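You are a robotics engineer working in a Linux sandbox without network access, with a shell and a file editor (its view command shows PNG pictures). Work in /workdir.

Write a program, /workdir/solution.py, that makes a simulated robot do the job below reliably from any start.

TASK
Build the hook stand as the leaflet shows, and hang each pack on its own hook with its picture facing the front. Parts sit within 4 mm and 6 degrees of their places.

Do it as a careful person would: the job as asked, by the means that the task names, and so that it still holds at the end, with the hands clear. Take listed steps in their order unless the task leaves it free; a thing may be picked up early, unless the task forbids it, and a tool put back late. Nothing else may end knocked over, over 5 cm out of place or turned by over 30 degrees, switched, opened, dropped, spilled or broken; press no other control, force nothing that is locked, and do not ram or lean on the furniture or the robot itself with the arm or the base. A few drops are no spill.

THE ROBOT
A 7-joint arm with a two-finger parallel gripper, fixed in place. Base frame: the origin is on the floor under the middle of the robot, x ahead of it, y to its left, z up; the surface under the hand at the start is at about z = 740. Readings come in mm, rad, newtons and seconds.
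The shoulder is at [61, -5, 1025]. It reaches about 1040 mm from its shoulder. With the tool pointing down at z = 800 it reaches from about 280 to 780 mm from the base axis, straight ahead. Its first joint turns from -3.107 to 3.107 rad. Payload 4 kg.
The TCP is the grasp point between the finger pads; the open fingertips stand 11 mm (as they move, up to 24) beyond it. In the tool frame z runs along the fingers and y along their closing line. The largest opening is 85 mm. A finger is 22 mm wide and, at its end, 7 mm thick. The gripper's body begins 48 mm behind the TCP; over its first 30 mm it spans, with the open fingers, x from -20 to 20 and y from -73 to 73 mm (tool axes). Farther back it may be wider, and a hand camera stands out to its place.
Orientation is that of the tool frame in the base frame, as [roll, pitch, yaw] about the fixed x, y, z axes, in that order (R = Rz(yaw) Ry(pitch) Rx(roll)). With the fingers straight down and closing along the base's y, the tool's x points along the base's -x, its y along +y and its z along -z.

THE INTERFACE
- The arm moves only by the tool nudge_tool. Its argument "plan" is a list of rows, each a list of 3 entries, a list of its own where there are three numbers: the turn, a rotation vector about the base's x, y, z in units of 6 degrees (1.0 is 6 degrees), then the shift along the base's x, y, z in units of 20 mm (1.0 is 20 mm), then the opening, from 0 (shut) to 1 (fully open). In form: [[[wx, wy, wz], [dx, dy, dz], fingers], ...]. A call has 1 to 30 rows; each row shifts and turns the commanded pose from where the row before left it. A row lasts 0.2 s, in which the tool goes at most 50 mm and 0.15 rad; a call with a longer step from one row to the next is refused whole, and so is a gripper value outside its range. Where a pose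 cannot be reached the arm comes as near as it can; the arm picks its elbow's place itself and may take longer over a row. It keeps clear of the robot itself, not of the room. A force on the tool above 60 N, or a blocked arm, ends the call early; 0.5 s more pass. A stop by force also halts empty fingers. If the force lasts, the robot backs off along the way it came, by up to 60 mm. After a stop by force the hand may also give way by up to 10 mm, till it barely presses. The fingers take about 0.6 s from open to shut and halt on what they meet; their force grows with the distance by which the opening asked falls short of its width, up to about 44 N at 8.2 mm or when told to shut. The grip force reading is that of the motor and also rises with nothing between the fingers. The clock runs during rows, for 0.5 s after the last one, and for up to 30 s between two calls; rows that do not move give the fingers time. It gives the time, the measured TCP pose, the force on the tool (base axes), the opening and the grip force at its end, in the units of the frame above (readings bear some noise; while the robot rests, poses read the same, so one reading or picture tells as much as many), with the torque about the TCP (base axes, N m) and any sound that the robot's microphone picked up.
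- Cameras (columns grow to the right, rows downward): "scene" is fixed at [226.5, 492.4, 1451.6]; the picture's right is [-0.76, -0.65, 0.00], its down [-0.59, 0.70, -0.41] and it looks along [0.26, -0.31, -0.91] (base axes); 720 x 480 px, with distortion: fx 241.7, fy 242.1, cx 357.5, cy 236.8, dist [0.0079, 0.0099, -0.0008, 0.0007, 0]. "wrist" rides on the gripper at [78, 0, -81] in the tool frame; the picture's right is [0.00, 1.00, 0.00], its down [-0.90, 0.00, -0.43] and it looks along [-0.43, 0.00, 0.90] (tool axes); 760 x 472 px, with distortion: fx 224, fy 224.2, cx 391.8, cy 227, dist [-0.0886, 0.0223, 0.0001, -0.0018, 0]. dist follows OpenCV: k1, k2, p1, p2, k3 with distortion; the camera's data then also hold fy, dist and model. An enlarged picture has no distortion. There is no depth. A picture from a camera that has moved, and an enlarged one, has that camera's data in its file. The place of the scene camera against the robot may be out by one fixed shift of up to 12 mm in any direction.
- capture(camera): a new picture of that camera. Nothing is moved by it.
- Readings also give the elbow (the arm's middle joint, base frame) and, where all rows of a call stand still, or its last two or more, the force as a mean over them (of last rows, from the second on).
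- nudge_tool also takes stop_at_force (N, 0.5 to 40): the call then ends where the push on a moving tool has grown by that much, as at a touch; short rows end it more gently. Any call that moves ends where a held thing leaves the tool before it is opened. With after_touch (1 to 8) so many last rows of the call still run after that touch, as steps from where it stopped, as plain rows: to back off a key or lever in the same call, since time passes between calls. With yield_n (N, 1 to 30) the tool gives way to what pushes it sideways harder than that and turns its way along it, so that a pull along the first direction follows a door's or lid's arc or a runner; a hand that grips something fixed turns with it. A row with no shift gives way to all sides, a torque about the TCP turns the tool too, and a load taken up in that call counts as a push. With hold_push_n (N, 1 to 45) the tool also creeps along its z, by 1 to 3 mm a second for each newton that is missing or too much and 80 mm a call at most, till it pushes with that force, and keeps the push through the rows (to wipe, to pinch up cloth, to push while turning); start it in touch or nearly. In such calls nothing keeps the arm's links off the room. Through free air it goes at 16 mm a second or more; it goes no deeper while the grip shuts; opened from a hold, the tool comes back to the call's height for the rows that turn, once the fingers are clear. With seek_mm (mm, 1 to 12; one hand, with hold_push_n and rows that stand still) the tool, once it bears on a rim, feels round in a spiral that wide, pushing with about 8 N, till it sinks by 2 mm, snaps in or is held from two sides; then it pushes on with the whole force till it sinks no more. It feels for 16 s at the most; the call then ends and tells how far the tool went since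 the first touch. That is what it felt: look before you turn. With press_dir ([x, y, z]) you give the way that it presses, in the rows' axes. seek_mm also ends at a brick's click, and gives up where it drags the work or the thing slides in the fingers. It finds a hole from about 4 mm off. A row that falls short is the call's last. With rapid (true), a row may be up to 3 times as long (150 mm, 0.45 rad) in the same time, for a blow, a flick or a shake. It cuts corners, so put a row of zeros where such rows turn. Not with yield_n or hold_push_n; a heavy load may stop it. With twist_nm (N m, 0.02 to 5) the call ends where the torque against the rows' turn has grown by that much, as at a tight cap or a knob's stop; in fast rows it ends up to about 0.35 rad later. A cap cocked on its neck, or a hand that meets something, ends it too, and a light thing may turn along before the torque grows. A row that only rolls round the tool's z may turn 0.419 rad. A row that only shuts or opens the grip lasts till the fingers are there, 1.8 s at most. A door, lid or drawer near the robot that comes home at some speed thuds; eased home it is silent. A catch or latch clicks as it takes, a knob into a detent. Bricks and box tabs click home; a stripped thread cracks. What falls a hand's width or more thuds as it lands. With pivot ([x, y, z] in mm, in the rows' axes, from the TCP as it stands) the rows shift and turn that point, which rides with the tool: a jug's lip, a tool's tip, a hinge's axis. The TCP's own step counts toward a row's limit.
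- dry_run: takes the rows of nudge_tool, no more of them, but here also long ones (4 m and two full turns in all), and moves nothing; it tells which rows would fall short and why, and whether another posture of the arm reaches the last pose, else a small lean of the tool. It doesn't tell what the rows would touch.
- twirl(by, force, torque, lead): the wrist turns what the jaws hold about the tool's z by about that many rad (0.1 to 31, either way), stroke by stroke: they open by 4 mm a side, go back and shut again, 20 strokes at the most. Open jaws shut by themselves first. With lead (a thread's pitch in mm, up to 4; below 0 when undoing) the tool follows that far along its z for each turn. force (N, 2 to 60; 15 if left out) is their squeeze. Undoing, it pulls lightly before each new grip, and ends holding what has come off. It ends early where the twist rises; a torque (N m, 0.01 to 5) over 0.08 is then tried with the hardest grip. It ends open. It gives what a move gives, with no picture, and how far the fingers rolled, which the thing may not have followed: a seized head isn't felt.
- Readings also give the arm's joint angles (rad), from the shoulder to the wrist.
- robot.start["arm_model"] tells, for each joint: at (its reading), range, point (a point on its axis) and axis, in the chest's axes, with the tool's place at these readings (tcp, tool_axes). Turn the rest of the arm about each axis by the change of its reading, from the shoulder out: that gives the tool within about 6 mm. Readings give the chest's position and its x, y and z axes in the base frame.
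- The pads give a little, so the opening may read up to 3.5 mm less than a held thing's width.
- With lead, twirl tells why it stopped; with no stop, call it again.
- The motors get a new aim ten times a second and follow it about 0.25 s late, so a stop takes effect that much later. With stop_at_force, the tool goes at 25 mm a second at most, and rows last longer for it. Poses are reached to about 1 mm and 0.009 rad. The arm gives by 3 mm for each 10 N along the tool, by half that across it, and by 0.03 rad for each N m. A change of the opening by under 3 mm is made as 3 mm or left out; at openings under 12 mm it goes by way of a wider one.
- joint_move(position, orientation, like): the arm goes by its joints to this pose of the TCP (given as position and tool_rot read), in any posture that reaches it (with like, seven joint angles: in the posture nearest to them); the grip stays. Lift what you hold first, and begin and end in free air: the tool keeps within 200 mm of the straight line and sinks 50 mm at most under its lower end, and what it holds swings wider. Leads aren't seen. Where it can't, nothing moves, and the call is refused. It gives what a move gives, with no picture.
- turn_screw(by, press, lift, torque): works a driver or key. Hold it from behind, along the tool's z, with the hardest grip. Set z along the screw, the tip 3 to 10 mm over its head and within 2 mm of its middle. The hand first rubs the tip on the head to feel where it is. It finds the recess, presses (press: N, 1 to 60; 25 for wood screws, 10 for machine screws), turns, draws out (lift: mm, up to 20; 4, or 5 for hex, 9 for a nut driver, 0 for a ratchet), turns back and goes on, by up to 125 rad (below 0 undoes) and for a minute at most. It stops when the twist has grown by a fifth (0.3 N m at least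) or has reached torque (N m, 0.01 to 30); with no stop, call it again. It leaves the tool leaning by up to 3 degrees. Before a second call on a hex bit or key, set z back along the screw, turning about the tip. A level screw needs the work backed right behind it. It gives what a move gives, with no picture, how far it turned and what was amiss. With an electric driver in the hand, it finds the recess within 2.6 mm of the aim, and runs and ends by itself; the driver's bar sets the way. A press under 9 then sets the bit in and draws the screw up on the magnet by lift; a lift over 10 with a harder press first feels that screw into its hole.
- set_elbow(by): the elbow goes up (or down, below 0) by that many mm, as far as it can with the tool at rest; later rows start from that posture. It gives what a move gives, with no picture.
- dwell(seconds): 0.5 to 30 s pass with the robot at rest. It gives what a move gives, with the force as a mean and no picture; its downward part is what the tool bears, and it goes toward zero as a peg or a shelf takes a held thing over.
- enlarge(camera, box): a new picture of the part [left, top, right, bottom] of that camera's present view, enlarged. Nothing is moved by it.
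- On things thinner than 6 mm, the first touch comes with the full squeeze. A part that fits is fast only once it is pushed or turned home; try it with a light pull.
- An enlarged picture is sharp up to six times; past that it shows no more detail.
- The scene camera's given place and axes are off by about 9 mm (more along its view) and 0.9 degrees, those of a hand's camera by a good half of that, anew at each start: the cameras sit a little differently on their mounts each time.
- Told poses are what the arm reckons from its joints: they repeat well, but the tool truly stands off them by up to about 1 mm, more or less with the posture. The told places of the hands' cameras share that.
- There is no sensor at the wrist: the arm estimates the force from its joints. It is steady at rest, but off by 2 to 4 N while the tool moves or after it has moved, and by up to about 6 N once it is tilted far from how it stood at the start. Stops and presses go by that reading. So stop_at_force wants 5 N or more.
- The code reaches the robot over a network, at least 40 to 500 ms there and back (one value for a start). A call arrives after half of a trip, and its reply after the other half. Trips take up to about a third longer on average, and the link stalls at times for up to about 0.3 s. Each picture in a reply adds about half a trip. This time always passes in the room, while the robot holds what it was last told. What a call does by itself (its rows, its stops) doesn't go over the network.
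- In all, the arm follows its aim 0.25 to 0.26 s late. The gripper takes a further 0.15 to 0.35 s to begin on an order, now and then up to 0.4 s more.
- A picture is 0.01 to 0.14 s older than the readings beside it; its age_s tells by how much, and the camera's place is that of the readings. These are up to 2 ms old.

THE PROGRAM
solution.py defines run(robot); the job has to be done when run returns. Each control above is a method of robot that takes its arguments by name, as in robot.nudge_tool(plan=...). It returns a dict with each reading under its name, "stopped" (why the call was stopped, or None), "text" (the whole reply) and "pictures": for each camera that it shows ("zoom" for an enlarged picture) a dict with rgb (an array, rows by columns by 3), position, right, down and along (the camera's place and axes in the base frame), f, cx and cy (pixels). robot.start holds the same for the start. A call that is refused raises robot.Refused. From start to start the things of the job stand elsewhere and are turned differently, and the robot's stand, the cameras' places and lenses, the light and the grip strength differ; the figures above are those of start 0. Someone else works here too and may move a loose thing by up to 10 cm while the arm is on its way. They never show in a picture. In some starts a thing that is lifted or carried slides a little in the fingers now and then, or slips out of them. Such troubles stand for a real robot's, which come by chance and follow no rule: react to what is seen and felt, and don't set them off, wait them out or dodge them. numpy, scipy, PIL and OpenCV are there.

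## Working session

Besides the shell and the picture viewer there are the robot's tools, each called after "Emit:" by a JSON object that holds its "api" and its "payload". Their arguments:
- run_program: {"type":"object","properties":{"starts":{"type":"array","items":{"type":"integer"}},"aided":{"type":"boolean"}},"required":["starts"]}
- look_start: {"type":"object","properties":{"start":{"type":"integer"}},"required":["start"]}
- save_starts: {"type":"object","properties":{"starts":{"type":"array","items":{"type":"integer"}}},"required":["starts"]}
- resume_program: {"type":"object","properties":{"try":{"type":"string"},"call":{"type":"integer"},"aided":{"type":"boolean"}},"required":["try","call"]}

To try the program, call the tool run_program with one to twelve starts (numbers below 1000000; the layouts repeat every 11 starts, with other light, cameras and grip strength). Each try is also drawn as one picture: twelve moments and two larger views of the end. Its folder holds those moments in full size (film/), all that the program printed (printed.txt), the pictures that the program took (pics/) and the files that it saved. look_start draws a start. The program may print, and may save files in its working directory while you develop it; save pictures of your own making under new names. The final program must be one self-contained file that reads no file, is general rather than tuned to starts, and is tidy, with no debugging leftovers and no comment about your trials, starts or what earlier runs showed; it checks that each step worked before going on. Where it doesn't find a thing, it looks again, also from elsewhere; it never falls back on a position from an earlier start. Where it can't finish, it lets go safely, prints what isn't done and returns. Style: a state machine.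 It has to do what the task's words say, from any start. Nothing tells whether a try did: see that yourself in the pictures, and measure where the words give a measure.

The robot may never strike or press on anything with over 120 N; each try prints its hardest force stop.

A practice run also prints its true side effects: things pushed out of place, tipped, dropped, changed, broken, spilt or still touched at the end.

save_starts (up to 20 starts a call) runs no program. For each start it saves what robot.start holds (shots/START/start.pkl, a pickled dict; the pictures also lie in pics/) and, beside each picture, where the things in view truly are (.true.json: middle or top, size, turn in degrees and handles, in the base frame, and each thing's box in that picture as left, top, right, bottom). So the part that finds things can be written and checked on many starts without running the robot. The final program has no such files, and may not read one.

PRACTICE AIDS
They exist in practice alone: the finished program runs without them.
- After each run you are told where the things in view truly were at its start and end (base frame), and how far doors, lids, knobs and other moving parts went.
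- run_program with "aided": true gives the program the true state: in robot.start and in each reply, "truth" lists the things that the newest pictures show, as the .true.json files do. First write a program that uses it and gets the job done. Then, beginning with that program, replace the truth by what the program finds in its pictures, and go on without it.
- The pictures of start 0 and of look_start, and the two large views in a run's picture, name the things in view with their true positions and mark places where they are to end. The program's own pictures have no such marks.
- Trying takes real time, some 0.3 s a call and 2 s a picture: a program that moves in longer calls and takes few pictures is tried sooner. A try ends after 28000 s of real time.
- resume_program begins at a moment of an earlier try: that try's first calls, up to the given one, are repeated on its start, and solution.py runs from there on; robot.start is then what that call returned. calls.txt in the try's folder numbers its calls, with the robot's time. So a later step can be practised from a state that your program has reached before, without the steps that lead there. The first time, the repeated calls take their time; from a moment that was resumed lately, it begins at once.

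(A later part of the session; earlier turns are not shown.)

```bash
cd /workdir; cat src/f_planner.py
```

```text
# -------------------------------------------------------------------------- planning

BACK_OFF = 70.0
CLEAR_HEIGHT = TABLE_Z + 195
# Leans of the hand (degrees) for which there is room at the stand.
EASY_LEAN = {POST_KIND: 30, BAR_KIND: 30, HOOK_KIND: 40, PACK_KIND: 0}
# A way to move a part: which twin of it is taken and by which grasp, where it goes (to a slot
# of the stand, or else to a pose on the bench), and the openings to take and to leave it with.
Plan = collections.namedtuple("Plan", "twin grasp slot spot take leave")
# The tool's poses before and after pushing a part along the bench.
Push = collections.namedtuple("Push", "start end")
PUSH_OPENING = 6.0
PUSHING_TIPS = Shape([(-11, 11, -10.5, 10.5, -20, 0)], spacing=5.0)
# What the hand is like on a journey: its opening, and a held body in the tool's frame.
Cargo = collections.namedtuple("Cargo", "opening load")


def moving_bodies(tool, cargo):
    hand = hand_at(tool, cargo.opening)
    return [hand, Body(cargo.load.shape, tool @ cargo.load.pose)] if cargo.load else [hand]


def room(movers, obstacles, enough=12.0):
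    """The least gap between the moving bodies and the obstacles or the bench top."""
    least = enough
    for mover in movers:
        lowest = mover.lowest
        least = min(least, lowest - TABLE_Z + 3)
        for obstacle in obstacles:
            if obstacle.highest > lowest - least:
                least = mover.clearance(obstacle, least)
            if least < 0:
                return least
    return least


def is_clear(path, cargo, obstacles, needed):
    def free(tools):
        return all(ease(tool) > -3 and room(moving_bodies(tool, cargo), obstacles, needed) >= needed
                   for tool in tools)
    return free(path[:1]) and free(subdivide(path, 16, 6))


def within_reach(tool, by_leaning):
    """The pose drawn toward the robot, or leaned outward, until the arm reaches it."""
    for _ in range(60):
        joints, stretch = posture(tool)
        if stretch < FULL_STRETCH - 4 and joints[5] < WRIST_BEND - 0.04:
            break
        here = shift(*tool[:3, 3]) @ turn(Z_AXIS, bearing(tool[:3, 3]))
        tool = here @ (turn(Y_AXIS, -1) if by_leaning else shift(-4)) @ inverse(here) @ tool
    return tool


def shortfall(tool, cargo, height):
    return height - min(body.lowest for body in moving_bodies(tool, cargo))


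def hoist(tool, cargo, obstacles, height, needed):
    """A free path from this pose up to where the hand and its load are above `height`."""
    ways = [(0, *way) for way in itertools.product((0, -0.4, 0.3), (False, True))]
    for back, slant, by_leaning in ways + [(50, 0, False), (100, 0, False)]:
        path = [tool, tool @ shift(z=-back)] if back else [tool]
        while len(path) < 16 and shortfall(path[-1], cargo, height) > 0.5:
            rise = min(25, shortfall(path[-1], cargo, height))
            outward = turn(Z_AXIS, bearing(path[-1][:3, 3]))[:2, 0]
            path.append(within_reach(shift(*slant * rise * outward, rise) @ path[-1], by_leaning))
        if is_clear(path, cargo, obstacles, needed):
            return path
    return None


def crossing(start, end, cargo, obstacles, height, needed):
    """A free path between two raised poses that keeps every joint within its range."""
    first, last = posture(start)[0], posture(end)[0]
    distance, _ = gap(start, end)
    count = math.ceil(max(distance / 35, np.abs(last - first).max() / 0.13, 1))
    for inward in (0, 70, 150):
        path = [start]
        for share in np.arange(1, count) / count:
            tool = tool_at(first + share * (last - first))
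            outward = turn(Z_AXIS, bearing(tool[:3, 3]))[:2, 0]
            tool = shift(*-inward * math.sin(math.pi * share) * outward,
                         max(0, shortfall(tool, cargo, height))) @ tool
            path.append(within_reach(tool, False))
        if is_clear(path + [end], cargo, obstacles, needed):
            return path + [end]
    return None


def route(start, end, cargo, obstacles):
    """Three paths, up, across and down, that lead from one pose to another; or None."""
    height = max([CLEAR_HEIGHT] + [body.highest + 12 for body in obstacles if body.shape is BAR])
    needed = min(room(moving_bodies(tool, cargo), obstacles, 9) for tool in (start, end)) - 1.5
    up, down = (hoist(tool, cargo, obstacles, height, needed)
                or hoist(tool, cargo, obstacles, height, min(needed, 1.5)) for tool in (start, end))
    across = up and down and crossing(up[-1], down[-1], cargo, obstacles, height, needed)
    return (up, across, down[::-1]) if across else None


def reach_margin(way, grasp):
    """How far inside its limits the arm stays when it takes a part along this way."""
    seat = way[-1] @ grasp.pose
    if seat[2, 2] > -0.45 or hand_at(seat, grasp.width + 2).lowest < TABLE_Z + 2:
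        return -math.inf
    return min(ease(seat), ease(way[0] @ grasp.pose), ease(seat @ shift(z=-BACK_OFF)))


def reach_cost(way, grasp):
    margin = reach_margin(way, grasp)
    return 2 * max(0.0, 25 - margin) if margin > 0 else math.inf


def finger_room(part, way, grasp, obstacles):
    """The opening with which the hand can take or leave the part there, and the gap it has."""
    seat, seated = way[-1] @ grasp.pose, Body(part.shape, way[-1])
    shut = [hand_at(pose @ grasp.pose, grasp.width + 2)
            for pose in [way[0], *subdivide(way, 12, 6)]]
    least, best = room(shut, obstacles, 6), (0.0, -math.inf)
    if least < 1.5:
        return best
    for spare in (22, 14, 8):
        opened = [hand_at(seat @ shift(z=-back), grasp.width + spare)
                  for back in np.linspace(0, BACK_OFF, 5)]
        free = min(least, room(opened, obstacles, 6), opened[0].clearance(seated, 6) + 1.5)
        if free > best[1] + 1:
            best = grasp.width + spare, free
        if free > least - 1:
            break
    return best


def lying(shape, rest):
    """The pose of a body in this attitude on the bench top, with its middle over the origin."""
    body = Body(shape, rest)
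    return shift(*-body.middle[:2], TABLE_Z - body.lowest) @ rest


@contextlib.contextmanager
def supposing(part, pose):
    """Lets the part lie at this pose for the time being."""
    before, (part.pose, part.holder) = (part.pose, part.holder), (pose, None)
    yield
    part.pose, part.holder = before


class Ground:
    """Where on the bench a part may lie; it keeps farther from tall and from urgent things."""

    def __init__(self, view, obstacles, known=()):
        self.view, self.bare = view, view.share("wood", TABLE_Z, [*obstacles, *known])
        shunned = [body for body in obstacles
                   if body.highest > TABLE_Z + 120 or getattr(body, "urgent", False)]
        self.distance = np.minimum(self._distance(obstacles), self._distance(shunned) / 3)
        top = cv2.morphologyEx(np.uint8(self.bare > 0.5), cv2.MORPH_CLOSE, np.ones((11, 11)))
        self.inland = MAP_CELL * cv2.distanceTransform(top, cv2.DIST_L2, 5)

    def _distance(self, bodies):
        free = np.ones(self.bare.shape, np.uint8)
        for body in bodies:
            cells = np.int32((body.corners[:, :2] - self.view.origin) / MAP_CELL)
            cv2.fillConvexPoly(free, cv2.convexHull(cells), 0)
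        outside, inside = (cv2.distanceTransform(mask, cv2.DIST_L2, 5) for mask in (free, 1 - free))
        return MAP_CELL * (np.minimum(outside, 100) - inside)

    def bears(self, body):
        """Whether there is bench top, and nothing unknown, under and round the body."""
        rim = body.corners + 25 * unit((body.corners - body.middle) * [1, 1, 0])
        points = [body.middle + share * (rim - body.middle) for share in (0, 0.4, 0.7, 1)]
        return self.view.look_up(self.bare, np.vstack(points)).min() > 0.5

    def safety(self, body):
        """How far the body is from the edge of the bench and from unknown things."""
        return min(self.view.look_up(self.inland, body.middle[None])[0], 130)

    def spare(self, body):
        """How far the points of the body are from the obstacles, seen from above."""
        points = carry(body.pose, body.shape.points[::4])
        return np.minimum(self.view.look_up(self.distance, points), 40)


def pushing_poses(part, way):
    """Yields tool poses with the fingertips just behind the part, as seen along this way."""
    core, across = carry(part.pose, part.shape.core), np.cross(Z_AXIS, way)
    for lean, aside, roll, offset, height in itertools.product(
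            (0, 20, 40, 55), span(60, 30), (180, 135, 225, 90, 270), (0, 7, -7), (3.5, 13.5)):
        tool = turn(Z_AXIS, bearing(core) + aside) @ turn(Y_AXIS, -lean) @ turn(Z_AXIS, roll)
        tool = shift(*core + offset * across) @ tool @ POINT_DOWN
        tips = Body(PUSHING_TIPS, tool)
        tips.pose = shift(z=TABLE_Z + height - tips.lowest) @ tips.pose
        if part.lowest - 3 < tips.lowest < core[2] - 2:
            while (apart := tips.clearance(part, 5)) < 5:
                tips.pose = shift(*max(1, 5 - apart) * -way) @ tips.pose
            yield tips.pose @ shift(z=-fingertip(PUSH_OPENING))


class Planner:
    """Chooses grasps that suit both where a part is and where it has to go."""

    def __init__(self, bench):
        self.bench = bench

    def way_in(self, part, slot, spot):
        """The poses that lead the part to a slot of the stand, or to a spot on the bench."""
        if slot is None:
            return [shift(z=25) @ spot, spot]
        return self.bench.way_to(self.bench.place(part.kind, slot), part.kind)

    def holds(self, part, held):
        """Yields the ways to hold the part, as (cost, twin, grasp, way out)."""
        kind, spare = part.kind, part.tries or abs(part.pose[2, 2]) < 0.98
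        for twin in kind.twins:
            if held:
                yield 0, twin, held._replace(pose=inverse(twin) @ held.pose), None
                continue
            way_out = [pose @ twin for pose in self.bench.way_out(part)]
            for extra, choice in ((0, kind.grasps), (40, kind.spare_grasps if spare else ())):
                for grasp in choice:
                    cost = extra + grasp.cost + reach_cost(way_out, grasp)
                    if cost < math.inf:
                        yield cost, twin, grasp, way_out

    def choose(self, part, goals, held=None, first_fit=False, wanted=lambda goal: True):
        """The best plan for one of the goals, or None.  `held` is a grasp already taken."""
        obstacles = self.bench.bodies(part)
        loose = [body for body in obstacles if getattr(body, "holder", None) is None
                 and body is not self.bench.foot]
        holds, ways = list(self.holds(part, held)), [self.way_in(part, *goal) for goal in goals]

        def can_rise(pose, grasp):
            cargo = Cargo(grasp.width, Body(part.shape, inverse(grasp.pose)))
            return hoist(pose @ grasp.pose, cargo, obstacles, CLEAR_HEIGHT, 1.5)

        @functools.lru_cache(maxsize=None)
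        def taking(index):
            _, _, grasp, way_out = holds[index]
            take, spare = (0, 6) if held else finger_room(part, way_out, grasp, obstacles)
            return take, spare if held or (spare > 1.5 and can_rise(way_out[0], grasp)) else 0

        @functools.lru_cache(maxsize=None)
        def usable(number):
            bodies = [Body(part.shape, pose) for pose in ways[number]]
            return room(bodies, loose) > 2 and wanted(goals[number])

        options = sorted((hold[0] + reach_cost(way, hold[2]), index, number)
                         for index, hold in enumerate(holds) for number, way in enumerate(ways))
        best, lowest = None, math.inf
        for cost, index, number in options:
            if cost >= lowest or (best and first_fit):
                break
            (_, twin, grasp, _), (take, spare) = holds[index], taking(index)
            if spare > 1.5 and usable(number):
                leave, free = finger_room(part, ways[number], grasp, obstacles)
                cost += 5 * (6 - spare) + 5 * (6 - free)
                if free > 1.5 and cost < lowest and can_rise(ways[number][0], grasp):
                    best, lowest = Plan(twin, grasp, *goals[number], take, leave), cost
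        return best

    def fitting(self, part, held=None, first_fit=False):
        """A plan that takes the part straight to a place of the stand."""
        goals = [(slot, None) for slot in self.bench.free_slots(part)]
        return self.choose(part, goals, held, first_fit)

    def free_spots(self, part, rest, view):
        """Goals on bare stretches of the bench, with the part in this attitude."""
        ground, near = Ground(view, self.bench.bodies(part)), bearing(self.bench.foot.middle)
        flat, spots = lying(part.shape, rest), []
        for angle in range(0, 360, 30):
            rated, turned = [], turn(Z_AXIS, angle) @ flat
            for offset, radius in grid(np.arange(-18, 46, 3), np.arange(380, 681, 25)):
                body = Body(part.shape, around(near + offset, radius, 0) @ turned)
                spare = ground.spare(body).min()
                if spare > 12 and body.distance_to(part) > 20 and ground.bears(body):
                    awkward = abs(offset) + abs(radius - 500) / 8 + 2 * max(0, near + offset - 75)
                    rated.append((4 * spare + ground.safety(body) - awkward, body.pose))
            spots += itertools.islice(unlike(part.shape, rated, 45), 6)
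        return [(None, body.pose) for body in sorted(spots, key=lambda body: -body.rating)]

    def stopover(self, part, view, held=None):
        """A plan that sets the part down on a free spot from which it can go to its place."""
        def leads_on(goal):
            with supposing(part, goal[1]):
                return self.fitting(part, first_fit=True) is not None

        plans = (self.choose(part, self.free_spots(part, rest, view), held, wanted=leads_on)
                 for rest in part.kind.rests if self.bench.free_slots(part))
        return next(filter(None, plans), None)

    def can_right(self, part, rests, goal):
        """Whether the part could be taken from this goal and be left in one of these attitudes."""
        def suits(grasp, rest):
            hand = hand_at(lying(part.shape, rest) @ grasp.pose, grasp.width + 8)
            return hand.pose[2, 2] < -0.47 and hand.lowest > TABLE_Z + 2

        with supposing(part, goal[1]):
            return not rests or any(
                any(suits(grasp, rest) for rest in rests)
                and finger_room(part, way_out, grasp, self.bench.bodies(part))[1] > 3
                for _, _, grasp, way_out in self.holds(part, None))

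    def set_down(self, part, view, held=None):
        """A plan that sets the part down on a free spot, as nearly upright as can be."""
        for rank, rest in enumerate(part.kind.rests):
            better = () if held else part.kind.rests[:rank]
            plan = self.choose(part, self.free_spots(part, rest, view), held,
                               wanted=functools.partial(self.can_right, part, better))
            if plan:
                return plan
        return None

    def drop_offs(self, part, view, cargo):
        """Yields tool poses, pointing down, that hold the part a little above a free spot."""
        for _, spot in self.free_spots(part, POINT_DOWN @ cargo.load.pose, view):
            tool = spot @ inverse(cargo.load.pose)
            path = [shift(z=shortfall(tool, cargo, TABLE_Z + height)) @ tool for height in (45, 5)]
            if is_clear(path, cargo, self.bench.bodies(part), 5):
                yield path[0]

    def push(self, part, view):
        """A push that brings a part that cannot be taken to where there is more room for it."""
        obstacles, cargo = self.bench.bodies(part), Cargo(PUSH_OPENING, None)
        ground = Ground(view, obstacles, [part])

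        def freedom(body):
            spare, far = ground.spare(body), abs(radius_of(body.middle) - 520)
            return (spare.min() + spare.mean() - max(0, far - 120)) / 2

        def brushing(pose):
            return room([Body(part.shape, shift(z=3) @ pose)], obstacles, 2)

        moves, now = [], freedom(part)
        futile = [push.end[:3, 3] - push.start[:3, 3] for place, push in part.pushes
                  if math.dist(place, part.middle) < 10]
        for angle in range(0, 360, 20):
            way = turn(Z_AXIS, angle)[:3, 0]
            if any(way @ unit(earlier) > 0.7 for earlier in futile):
                continue
            for length in range(15, 181, 15):
                body = Body(part.shape, shift(*length * way) @ part.pose)
                if brushing(body.pose) < brushing(part.pose) - 1.5:
                    break
                if ground.bears(body):
                    moves.append((freedom(body) - now - length / 20, angle, length))

        @functools.lru_cache(maxsize=None)
        def starts(angle):
            free = (tool for tool in pushing_poses(part, turn(Z_AXIS, angle)[:3, 0])
                    if ease(tool) > 0 and is_clear([tool], cargo, [part], 4)
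                    and is_clear([tool, tool @ shift(z=-BACK_OFF)], cargo, [*obstacles, part], 2))
            return list(itertools.islice(free, 12))

        for _, angle, length in sorted((move for move in moves if move[0] > 0), reverse=True):
            for start in starts(angle):
                end = shift(*(length + 7) * turn(Z_AXIS, angle)[:3, 0]) @ start
                above = [tool @ shift(z=-BACK_OFF) for tool in (start, end)]
                if (is_clear([start, end, above[1]], cargo, obstacles, 2) and
                        all(hoist(tool, cargo, obstacles, CLEAR_HEIGHT, 2) for tool in above)):
                    return Push(start, end)
        return None

    def making_room(self, part, view):
        """The part to set aside so that the hand may get at this one, and the plan for that."""
        def leeway(other):
            return part.clearance(other, 200) - 0.9 * (other.highest - part.lowest)

        bench = self.bench
        near = [body for body in bench.bodies(part) if body in bench.parts and leeway(body) < 10]
        for other in sorted(near, key=leeway):
            while bench.borne_by(other):
                other = min(bench.borne_by(other), key=leeway)
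            plan = other is not part and self.set_down(other, view)
            if plan:
                return other, plan
        return None

    def easy_grasps(self, parts):
        """Grasps of these parts that leave room at the stand and, on the block, can be had."""
        kind = parts[0].kind
        easy = [grasp for grasp in kind.grasps if abs(grasp.lean) <= EASY_LEAN[kind]]
        for way in [self.bench.way_out(part) for part in parts if part.holder]:
            ways = [[pose @ twin for pose in way] for twin in kind.twins]
            easy = [grasp for grasp in easy if any(reach_margin(way, grasp) > 3 for way in ways)]
        return sorted(easy, key=lambda grasp: grasp.cost)

    def reach_test(self):
        """A test of whether the arm reaches all places of a stand on a foot at some pose."""
        places = []
        for step in self.bench.steps[::-1]:
            kind, easy = step[0].kind, self.easy_grasps(step)
            drawn = [self.bench.drawn_place(kind, slot) for slot in range(len(step))]
            places += [(shift(*kind.way_in[0]) @ place, place, easy) for place in drawn if easy]

        def test(foot, margin):
            return all(any(reach_margin([foot @ before, foot @ place], grasp) > margin
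                           for grasp in easy) for before, place, easy in places)
        return test

    def foot_goal(self, obstacles):
        """The nearest free pose of the foot at which the whole stand is well within reach."""
        foot, in_reach = self.bench.foot, self.reach_test()
        moves = sorted(grid(np.arange(6, 121, 6), span(60, 20), span(16, 4)),
                       key=lambda move: move[0] + abs(move[1]) / 20 + 2 * abs(move[2]))
        for margin, (distance, aside, spin) in itertools.product((18, 8), moves):
            back = -distance * turn(Z_AXIS, bearing(foot.middle) + aside)[:3, 0]
            goal = shift(*back) @ foot.pose @ turn(Z_AXIS, spin)
            if in_reach(goal, margin) and not self.in_the_way(goal, obstacles):
                return goal
        return None

    def in_the_way(self, goal, obstacles):
        """The obstacles that the foot would brush on its way to this pose."""
        foot = self.bench.foot
        sweep = [Body(FOOT, pose) for pose in subdivide([foot.pose, goal], 15, 6)]
        return [other for other in obstacles
                if min(body.clearance(other, 6) for body in sweep) < foot.clearance(other, 6) - 0.5]

    def drag(self, goal):
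        """A plan that takes the socket that is farther from its goal there.

        The foot swings about its other socket meanwhile.
        """
        foot = self.bench.foot
        now, then = (carry(pose, [socket[:3, 3] for socket in SOCKETS])
                     for pose in (foot.pose, goal))
        obstacles = self.bench.bodies(foot)
        for end in np.argsort(-np.linalg.norm(then - now, axis=1)):
            along = (then[end] - now[1 - end]) * (2 * end - 1)
            spot = shift(*then[end]) @ turn(Z_AXIS, math.degrees(math.atan2(along[1], along[0])))
            spot = spot @ inverse(SOCKETS[end])
            for grasp in sorted(FOOT_KIND.grasps, key=lambda grasp: grasp.cost):
                if (grasp.pose[0, 3] > 0) == end and reach_margin([spot, foot.pose], grasp) > 3:
                    (take, spare), (leave, free) = (finger_room(foot, [pose], grasp, obstacles)
                                                    for pose in (foot.pose, spot))
                    if min(spare, free) > 1.5:
                        return Plan(UPRIGHT, grasp, None, spot, take, leave)
        return None

    def straddle(self):
        """A plan that puts the open fingers astride the fitted bar, between two hooks."""
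        bar, place = self.bench.bar, self.bench.place(BAR_KIND, 0)
        for grasp in sorted(BETWEEN_HOOKS, key=lambda one: one.cost + reach_cost([place], one)):
            opening, free = finger_room(bar, [place], grasp, self.bench.bodies(bar))
            if free > 1.5 and reach_margin([place], grasp) > 3:
                return Plan(UPRIGHT, grasp, 0, None, opening, opening)
        return None


def viewpoints(body, camera_place, start, obstacles, retry=0):
    """Poses that give the hand camera a good view of the body, the best first, with the sight.

    For each retry the order is a different one.
    """
    rated, now, chance = [], posture(start)[0], np.random.default_rng(retry)
    points = carry(body.pose, body.shape.points[::8])
    for roll, lean, aside, farther in itertools.product(
            (180, 135, 225, 90, 270, 50, 310), (-20, 0, 20, 40), (0, -0.5, 0.5), (0, 40, 90)):
        tool = turn(Z_AXIS, bearing(body.middle)) @ turn(Y_AXIS, -lean) @ turn(Z_AXIS, roll)
        tool = tool @ POINT_DOWN
        sight = tool[:3, :3] @ unit(np.array([-0.14, aside, 1]))
        eye = body.middle - (max(200, 2.0 * body.shape.radius) + farther) * sight
        tool[:3, 3] = eye - tool[:3, :3] @ camera_place[:3, 3]
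        if ease(tool) > 8 and sight[2] < -0.7:
            cost = (15 * np.abs(posture(tool)[0] - now).max() + farther / 4 + abs(lean) / 4
                    + 10 * abs(aside) + (chance.uniform(0, 50) if retry else 0))
            if body.shape is PACK:
                cost += 200 * max(0, 0.5 - abs(body.pose[:3, 1] @ sight))
            hidden = np.any([other.blocks(eye, points) for other in obstacles
                             if other is not body], axis=0)
            rated.append((cost + 150 * hidden.mean(), tool, sight))
    for _, tool, sight in sorted(rated, key=lambda view: view[0]):
        hand = hand_at(tool, FULL_OPENING)
        if hand.lowest > TABLE_Z + 122 and room([hand], obstacles, 25) >= 25:
            yield tool, sight
```

```bash
cd /workdir; cat src/e_parts.py
```

```text
# ----------------------------------------------------------------------------- parts

# The tool's pose in the part's frame, the width held, the opening asked, the lean and a cost.
Grasp = collections.namedtuple("Grasp", "pose width ask lean cost")


def grasps(width, ask, points, spins, leans, depths, side=np.eye(4)):
    """Grasps from the part's top or another side, the fingertips `depth` beyond each point."""
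    found = []
    for (i, point), spin, lean, (j, depth) in itertools.product(
            enumerate(points), spins, leans, enumerate(depths)):
        pose = shift(*point) @ side @ turn(Z_AXIS, spin) @ turn(Y_AXIS, lean) @ POINT_DOWN
        found.append(Grasp(pose @ shift(z=depth - fingertip(width)), width, ask, lean,
                           30 * i + 15 * j + abs(lean) + 0.3 * max(lean, 0)))
    return found


def either_way(*angles):
    return [sign * angle for angle in angles for sign in (-1, 1)]


# How an upright thing shows from above: as a level rectangle of its colour round `middle`.
# It is tried at these turns, and may be off by so much (mm and degrees).
Patch = collections.namedtuple("Patch", "middle length width turns shift turn")


@dataclasses.dataclass(eq=False)
class Kind:
    """What all things of one sort share."""

    shape: Shape
    patch: Patch = None
    paint: np.ndarray = ()  # points that show the thing's colour
    grasps: list = ()
    spare_grasps: list = ()  # for a part that has fallen over
    rests: list = ()  # the attitudes in which it may be set down, the best first
    twins: list = (np.eye(4),)  # turns that leave it the same
    way_in: list = ()  # shifts from its place that lead it there
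    press: float = 0.0  # how far past its place it is sent
    guard: float = 14.0  # the force (N) at which that move is given up
    pivot: tuple = (0, 0, 0)  # where it is borne
    play: tuple = ()  # how far it may sit off a seat, as shifts and turns about the pivot


UPRIGHT, HALF_TURN, QUARTERS = np.eye(4), turn(Z_AXIS, 180), (0, 90, 180, 270)
ALL_ROUND = np.arange(-180, 180, 15)
FOOT_KIND = Kind(
    FOOT, Patch((0, -36, 10), 201, 29, (0, 180), 15, 4), grid(span(95, 10), [-48, -24], [10]),
    [grasp for x in (-115, 115)
     for grasp in grasps(24, 0, [(x, 35, 26)], QUARTERS, span(20, 10), [6])])
BLOCK_KIND = Kind(
    BLOCK, Patch((0, 0, 15), 265, 65, (0, 180), 15, 5), grid(span(125, 10), [-25], [8]))
LEAFLET_KIND = Kind(
    LEAFLET, Patch((0, 20, 5), 420, 30, (0, 180), 25, 4), grid(span(200, 10), [2], [4]))
POST_KIND = Kind(
    POST, grasps=grasps(15, 0, [(0, 0, 57)], QUARTERS, span(60, 10), (14, -1)),
    spare_grasps=grasps(15, 0, [(0, 0, 50), (0, 0, 25), (0, 0, 0)], QUARTERS,
                        either_way(35, 45, 55, 70, 90), (4, 0, -4)),
    rests=[turn(Y_AXIS, 90)],
    twins=[turn(Z_AXIS, spin) @ turn(X_AXIS, end) for end in (0, 180) for spin in QUARTERS],
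    way_in=[(0, 0, 42), (0, 0, 0)], press=3.0, pivot=(0, 0, -60), play=(3, 3, 4, 2, 2, 2))
BAR_KIND = Kind(
    BAR, Patch((0, 0, 22), 254, 10, [0], 8, 4), grid(span(120, 6), [0], [15]),
    grasps(8, 0, [(x, 0, 12) for x in (0, 25, -25)], (0, 180), span(30, 10), (9, 4)),
    grasps(8, 0, [(x, 0, 12) for x in (0, 36, -36)], (0, 180), ALL_ROUND, [3])
    + grasps(24.2, 0, [(36, 0, 13.1), (-36, 0, 13.1)], (0, 180), ALL_ROUND, (2, -1),
             turn(X_AXIS, 90)),
    rests=[UPRIGHT, turn(Y_AXIS, 90), turn(X_AXIS, 90), turn(X_AXIS, 180)],
    twins=[UPRIGHT, HALF_TURN],
    way_in=[(0, 0, 31), (0, 0, 0)], press=3.0, play=(5, 5, 5, 1.5, 1.5, 1.5))
BETWEEN_HOOKS = grasps(8, 8, [(x, 0, 20) for x in (36, -36)], (0, 180), span(30, 10), [4])
HOOK_KIND = Kind(
    HOOK, grasps=grasps(13.6, 0, [(0, 0, -9)], (0, 180), span(40, 10), (10, 5)),
    spare_grasps=grasps(13.6, 0, [(0, 0, -9), (5, 0, -7), (-5, 0, -7)], (0, 180), ALL_ROUND,
                        (4, -1))
    + grasps(26, 0, [(0, 0, -12)], (90, 270), ALL_ROUND, (4, -2, -6))
    + grasps(19, 0, [(0, -25, -26), (0, -48, -26)], (90, 270), ALL_ROUND, (8, 3)),
    rests=[turn(X_AXIS, 5), turn(Y_AXIS, 90), turn(Y_AXIS, -90),
           *(turn(X_AXIS, angle) for angle in (-39, -90, -112, 160))],
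    way_in=[(0, -3, 38), (0, -3, 23.5), (0, -0.2, 23.5), (0, -0.2, 0)], press=2.0,
    play=(5, 4, 0.5, 5, 1, 2))
PACK_KIND = Kind(
    PACK, Patch((0, 0, 75), 46, 22, (0, 45, 90, 135), 20, 24), grid([-19, 19], [0], [80, 89, 99]),
    grasps(46, 43, [(0, 0, 62)], (90, 270), span(50, 10), (6, -5)),
    grasps(46, 43, [(0, 0, 55), (0, 0, 30)], (90, 270), ALL_ROUND, (6, 0, -4))
    + grasps(21.8, 19, [(0, 0, 50), (0, 0, 30)], (0, 180), ALL_ROUND, (6, -5)),
    rests=[UPRIGHT, turn(X_AXIS, -90), turn(X_AXIS, 90), turn(Y_AXIS, 90), turn(Y_AXIS, -90)],
    way_in=[(0, -53, 6), (0, -30, 6), (0, -20, 4.5), (0, 0, 4), (0, 0, 0.5)], guard=8,
    pivot=(0, 0, 94), play=(5, 10, 2, 4, 3, 6))

# Places as the leaflet shows them, and where the block holds its parts.
SOCKETS = [shift(x, 35, 87) for x in (-115, 115)]
BAR_PLACE = shift(0, 35, 142)
NOTCHES = [shift(x, 0, 24) for x in (-72, 0, 72)]
ON_HOOK = shift(0, -33.5, -118.5)
# The joints have play: a hook hangs a little low, and more so once the stand bears a pack.
EMPTY_SAG, LOADED_SAG = shift(0, 0, -2.0), shift(0, -2.5, -4.2)
CARD_CHROMA = np.array([0.17, 0.03, -0.2])
PACK_COLOURS = ["blue", "green", "purple"]
BLOCK_HOLES = [shift(x, 0, 83) for x in (-64, -112)]
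BLOCK_RAIL = [shift(x, 17, 48) for x in (-12.5, 45.5, 103.5)]
NESTED = [{POST, BLOCK}, {POST, BAR}]  # one goes into a hole that the other's shape leaves out


class Thing(Body):
    """Something on the bench; its pose is None while it is not found.

    holder: the thing that it stands in or hangs on.  slot: which of its kind's places it is for.
    home: it has been seen to sit there as it should.  doubtful: something has happened since.
    tries: how often its handling has failed.
    urgent: it has fallen or is hemmed in, and is fetched before more parts get in the way.
    pushes: where it lay each time that it was pushed, and that push.
    lost_at: where it was last known to be.  searches: how often in a row it was sought in vain.
    """

    def __init__(self, name, kind, colour="steel", slot=None):
        super().__init__(kind.shape, None)
        self.name, self.kind, self.colour, self.slot = name, kind, colour, slot
        self.tries, self.urgent, self.pushes = 0, False, []
        self.lost_at, self.searches = None, 0
        self.lose()

    def lose(self):
        if self.pose is not None:
            self.lost_at = self.middle
        self.pose, self.holder, self.home, self.doubtful = None, None, False, False
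        self.facing_known = self.kind is not PACK_KIND

    def offset_from(self, place):
        """How far the pivot is from where it would be at this place, in the place's axes."""
        return carry(inverse(place) @ self.pose, self.kind.pivot) - self.kind.pivot


class Bench:
    """All that is known about the things on the bench."""

    def __init__(self):
        self.foot = Thing("foot", FOOT_KIND, "yellow")
        self.block = Thing("hook block", BLOCK_KIND, "pine")
        self.posts = [Thing(f"post {i + 1}", POST_KIND) for i in range(2)]
        self.bar = Thing("crossbar", BAR_KIND, "red", 0)
        self.hooks = [Thing(f"hook {i + 1}", HOOK_KIND) for i in range(3)]
        self.packs = [Thing(f"{colour} pack", PACK_KIND, colour, slot)
                      for slot, colour in enumerate(PACK_COLOURS)]
        self.steps = [self.posts, [self.bar], self.hooks, self.packs]
        self.parts = [part for step in self.steps for part in step]
        self.things = [self.foot, self.block, *self.parts]
        self.leaflets = []
        self.white = None

    def bodies(self, *but):
        return [thing for thing in self.things + self.leaflets
                if thing.pose is not None and thing not in but]

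    def holds(self, holder, body):
        return body in self.parts and body.holder is holder

    def borne_by(self, part):
        """The parts of the next step that rest on this one."""
        kind = {POST_KIND: BAR_KIND, BAR_KIND: HOOK_KIND, HOOK_KIND: PACK_KIND}.get(part.kind)
        return [other for other in self.parts
                if other.kind is kind and other.holder is part.holder is self.foot
                and (kind is not PACK_KIND or other.slot == part.slot)]

    def doubt(self):
        for part in self.parts:
            part.doubtful = part.home

    def to_review(self):
        """The doubtful parts that bear no part in its place, which would vouch for them."""
        return [part for part in self.parts[::-1] if part.home and part.doubtful
                and not any(other.home for other in self.borne_by(part))]

    def move(self, thing, pose):
        """Gives a thing a new pose; what it holds goes with it."""
        for part in self.parts:
            if part.holder is thing:
                part.pose = pose @ inverse(thing.pose) @ part.pose
        thing.pose = pose

    def vacant_slots(self, part):
        """The places that would do for this part, and that no other has taken."""
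        step = next(step for step in self.steps if part in step)
        taken = [other.slot for other in step if other is not part and other.holder is self.foot]
        return [slot for slot in ([part.slot] if part in self.packs else range(len(step)))
                if slot not in taken]

    def free_slots(self, part):
        """The places that this part may go to now: none till the steps before it are done."""
        earlier = itertools.takewhile(lambda other: other.kind is not part.kind, self.parts)
        return self.vacant_slots(part) if all(other.home for other in earlier) else []

    def drawn_place(self, kind, slot):
        """The place in the leaflet, in the foot's frame."""
        if kind is POST_KIND:
            return SOCKETS[slot]
        if kind is BAR_KIND:
            return BAR_PLACE
        return BAR_PLACE @ NOTCHES[slot] @ (ON_HOOK if kind is PACK_KIND else UPRIGHT)

    def place(self, kind, slot):
        """Where the part has to go."""
        drawn = self.foot.pose @ self.drawn_place(kind, slot)
        if kind is not PACK_KIND:
            return drawn
        loaded = any(pack.holder for pack in self.packs)
        return drawn @ (LOADED_SAG if loaded else EMPTY_SAG)

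    def open_places(self, part):
        """The part as it would be in each place that it may go to now."""
        return [Body(part.shape, self.place(part.kind, slot)) for slot in self.free_slots(part)]

    def sits_well(self, part, slack=1.0):
        """Whether the part is borne at its place, and level."""
        place = self.place(part.kind, part.slot)
        turned = np.degrees(place[:3, :3].T @ rotation_between(place, part.pose))
        allowed = np.array((6, 1.2, 1.2) if part.kind is BAR_KIND else (8, 6, 6))
        return (np.linalg.norm(part.offset_from(place)) < 4 * slack
                and (np.abs(turned) < slack * allowed).all())

    def settle(self, part):
        """Takes note of it where a part that was lost has come to rest in a place of the stand."""
        for slot in self.vacant_slots(part):
            place = self.place(part.kind, slot)
            part.pose = min((part.pose @ twin for twin in part.kind.twins),
                            key=lambda pose: gap(pose, place)[1])
            leeway = (8, 35 if part.kind is PACK_KIND else 8, 12)
            if (np.abs(part.offset_from(place)) < leeway).all() and part.pose[2, 2] > 0.9:
                part.slot, part.holder = slot, self.foot
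                part.home = self.sits_well(part) and part.facing_known
                return

    def way_to(self, pose, kind):
        """The poses that lead a part of this kind to this pose on the stand."""
        return [shift(*self.foot.pose[:3, :3] @ offset) @ pose for offset in kind.way_in]

    def way_out(self, part):
        """The part's poses from clear of its holder down to where it is."""
        if part.holder is self.foot:
            return self.way_to(part.pose, part.kind)[:-1] + [part.pose]
        for rise in [40] if part.holder else range(16, 65, 8):
            lifted = Body(part.shape, shift(z=rise) @ part.pose)
            if all(lifted.clearance(other, 5) > 4 for other in self.bodies(part)
                   if part.clearance(other, 5) < 2):
                break
        return [lifted.pose, part.pose]


def tint(thing, body, pictures, others, white):
    """The share of the thing's painted points that show its colour with it at this pose."""
    if not len(thing.kind.paint):
        return 1.0
    points, values = carry(body.pose, thing.kind.paint), [np.zeros(0)]
    for picture in pictures:
        index = picture.unhidden(points, others)
        if len(index):
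            mask = picture.mask(thing.colour, white)
            values.append(sample(mask, picture.project(points[index])[None])[0])
    values = np.concatenate(values)
    return values.mean() if len(values) else 0.0


def plausible(thing, body, pictures, others, white):
    """Whether the thing at this pose would be clear of all else, and shows its colour there."""
    solid = [other for other in others if {thing.shape, other.shape} not in NESTED]
    return (body.lowest > TABLE_Z - 4 and all(body.clearance(other) > -3 for other in solid)
            and tint(thing, body, pictures, others, white) > 0.5)


def sightings(thing, view, others):
    """Yields each likely place of the thing, upright on the bench top."""
    middle, length, width, turns, off, askew = thing.kind.patch
    for patch in view.patches(thing.colour, TABLE_Z + middle[2], length, width, 6):
        guesses = [Body(thing.shape, patch @ turn(Z_AXIS, angle) @ inverse(shift(*middle)))
                   for angle in turns]
        found = max((locate(guess, patch, (off, off, 0, 0, 0, askew), view.pictures, others)
                     for guess in guesses), key=lambda body: body.rating)
        if found.rating > 0.5 and plausible(thing, found, view.pictures, others, view.white):
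            yield found


def search(thing, view, others):
    """The best sighting of the whole thing, or None."""
    best = None
    for found in sightings(thing, view, others):
        whole = any(picture.inside(picture.project(found.corners), -10).all()
                    for picture in view.pictures)
        if whole and (best is None or found.rating > best.rating):
            best = found
            if best.rating > 0.72:
                break
    return best


def identify(part, spot, pictures, others, changes, places):
    """The part as it lies near this spot, in whatever attitude or in one of its places; or None."""
    def fit(guess, off, askew, rivals):
        return locate(guess, shift(*guess.middle), (off,) * 3 + (askew,) * 3, pictures, others,
                      rivals)

    guesses = scan(part.shape, spot, pictures, others, changes)
    guesses += [place for place in places if math.dist(place.middle, spot) < part.shape.radius]
    found = [fit(guess, 1.5 * part.shape.radius / SCAN_CELLS, 8, 1) for guess in guesses]
    for count, off in ((4, part.shape.radius / 14), (2, 3)):
        found = sorted(found, key=lambda body: -body.rating)[:count]
        found += [fit(body, off, 5, 6) for body in found]
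    found = [body for body in found if body.rating > 0.62
             and plausible(part, body, pictures, others, changes.view.white)]
    return max(found, key=lambda body: body.rating, default=None)


def search_leaflets(view, others):
    """The leaflets that face the robot; the hand has to keep clear of them."""
    leaflets, wood = [], view.share("wood", TABLE_Z)
    found = sightings(Thing("leaflet", LEAFLET_KIND, "pale"), view, others)
    for sheet in sorted(found, key=lambda body: -body.rating):
        before = carry(sheet.pose, grid(span(200, 10), [-12], [0]))
        if (sheet.rating > 0.6 and sheet.pose[:3, 1] @ (sheet.middle - SHOULDER) > 0
                and view.look_up(wood, before).mean() > 0.4
                and all(sheet.clearance(other) > 0 for other in leaflets)):
            leaflets.append(sheet)
    return leaflets


def faces_front(pack, picture, others, white):
    """Whether the pack's -y face is the one with the picture; None where that is unclear.

    The picture is printed on the pack's own colour, while the back is plain card.
    """
    def chroma(points):
        logs = np.log(sample(picture.tone(1), picture.project(points)[None])[0] ** 2 / white)
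        return logs - logs.mean(1, keepdims=True) - CARD_CHROMA

    slant = pack.pose[:3, 1] @ unit(picture.eye - pack.middle)
    face = carry(pack.pose, grid(span(18, 3), [math.copysign(11, slant)], np.arange(36, 69, 2)))
    face = face[picture.unhidden(face, [pack, *others])]
    tab = carry(pack.pose, grid([-19, 19], [0], np.arange(78, 101, 2)))
    tab = tab[picture.unhidden(tab, others)]
    if abs(slant) < 0.3 or len(face) < 80 or len(tab) < 5:
        return None
    own = np.median(chroma(tab), axis=0)
    coloured = np.percentile(chroma(face) @ own / (own @ own), 85)
    return None if 0.27 < coloured < 0.36 else bool((coloured > 0.3) == (slant < 0))
```

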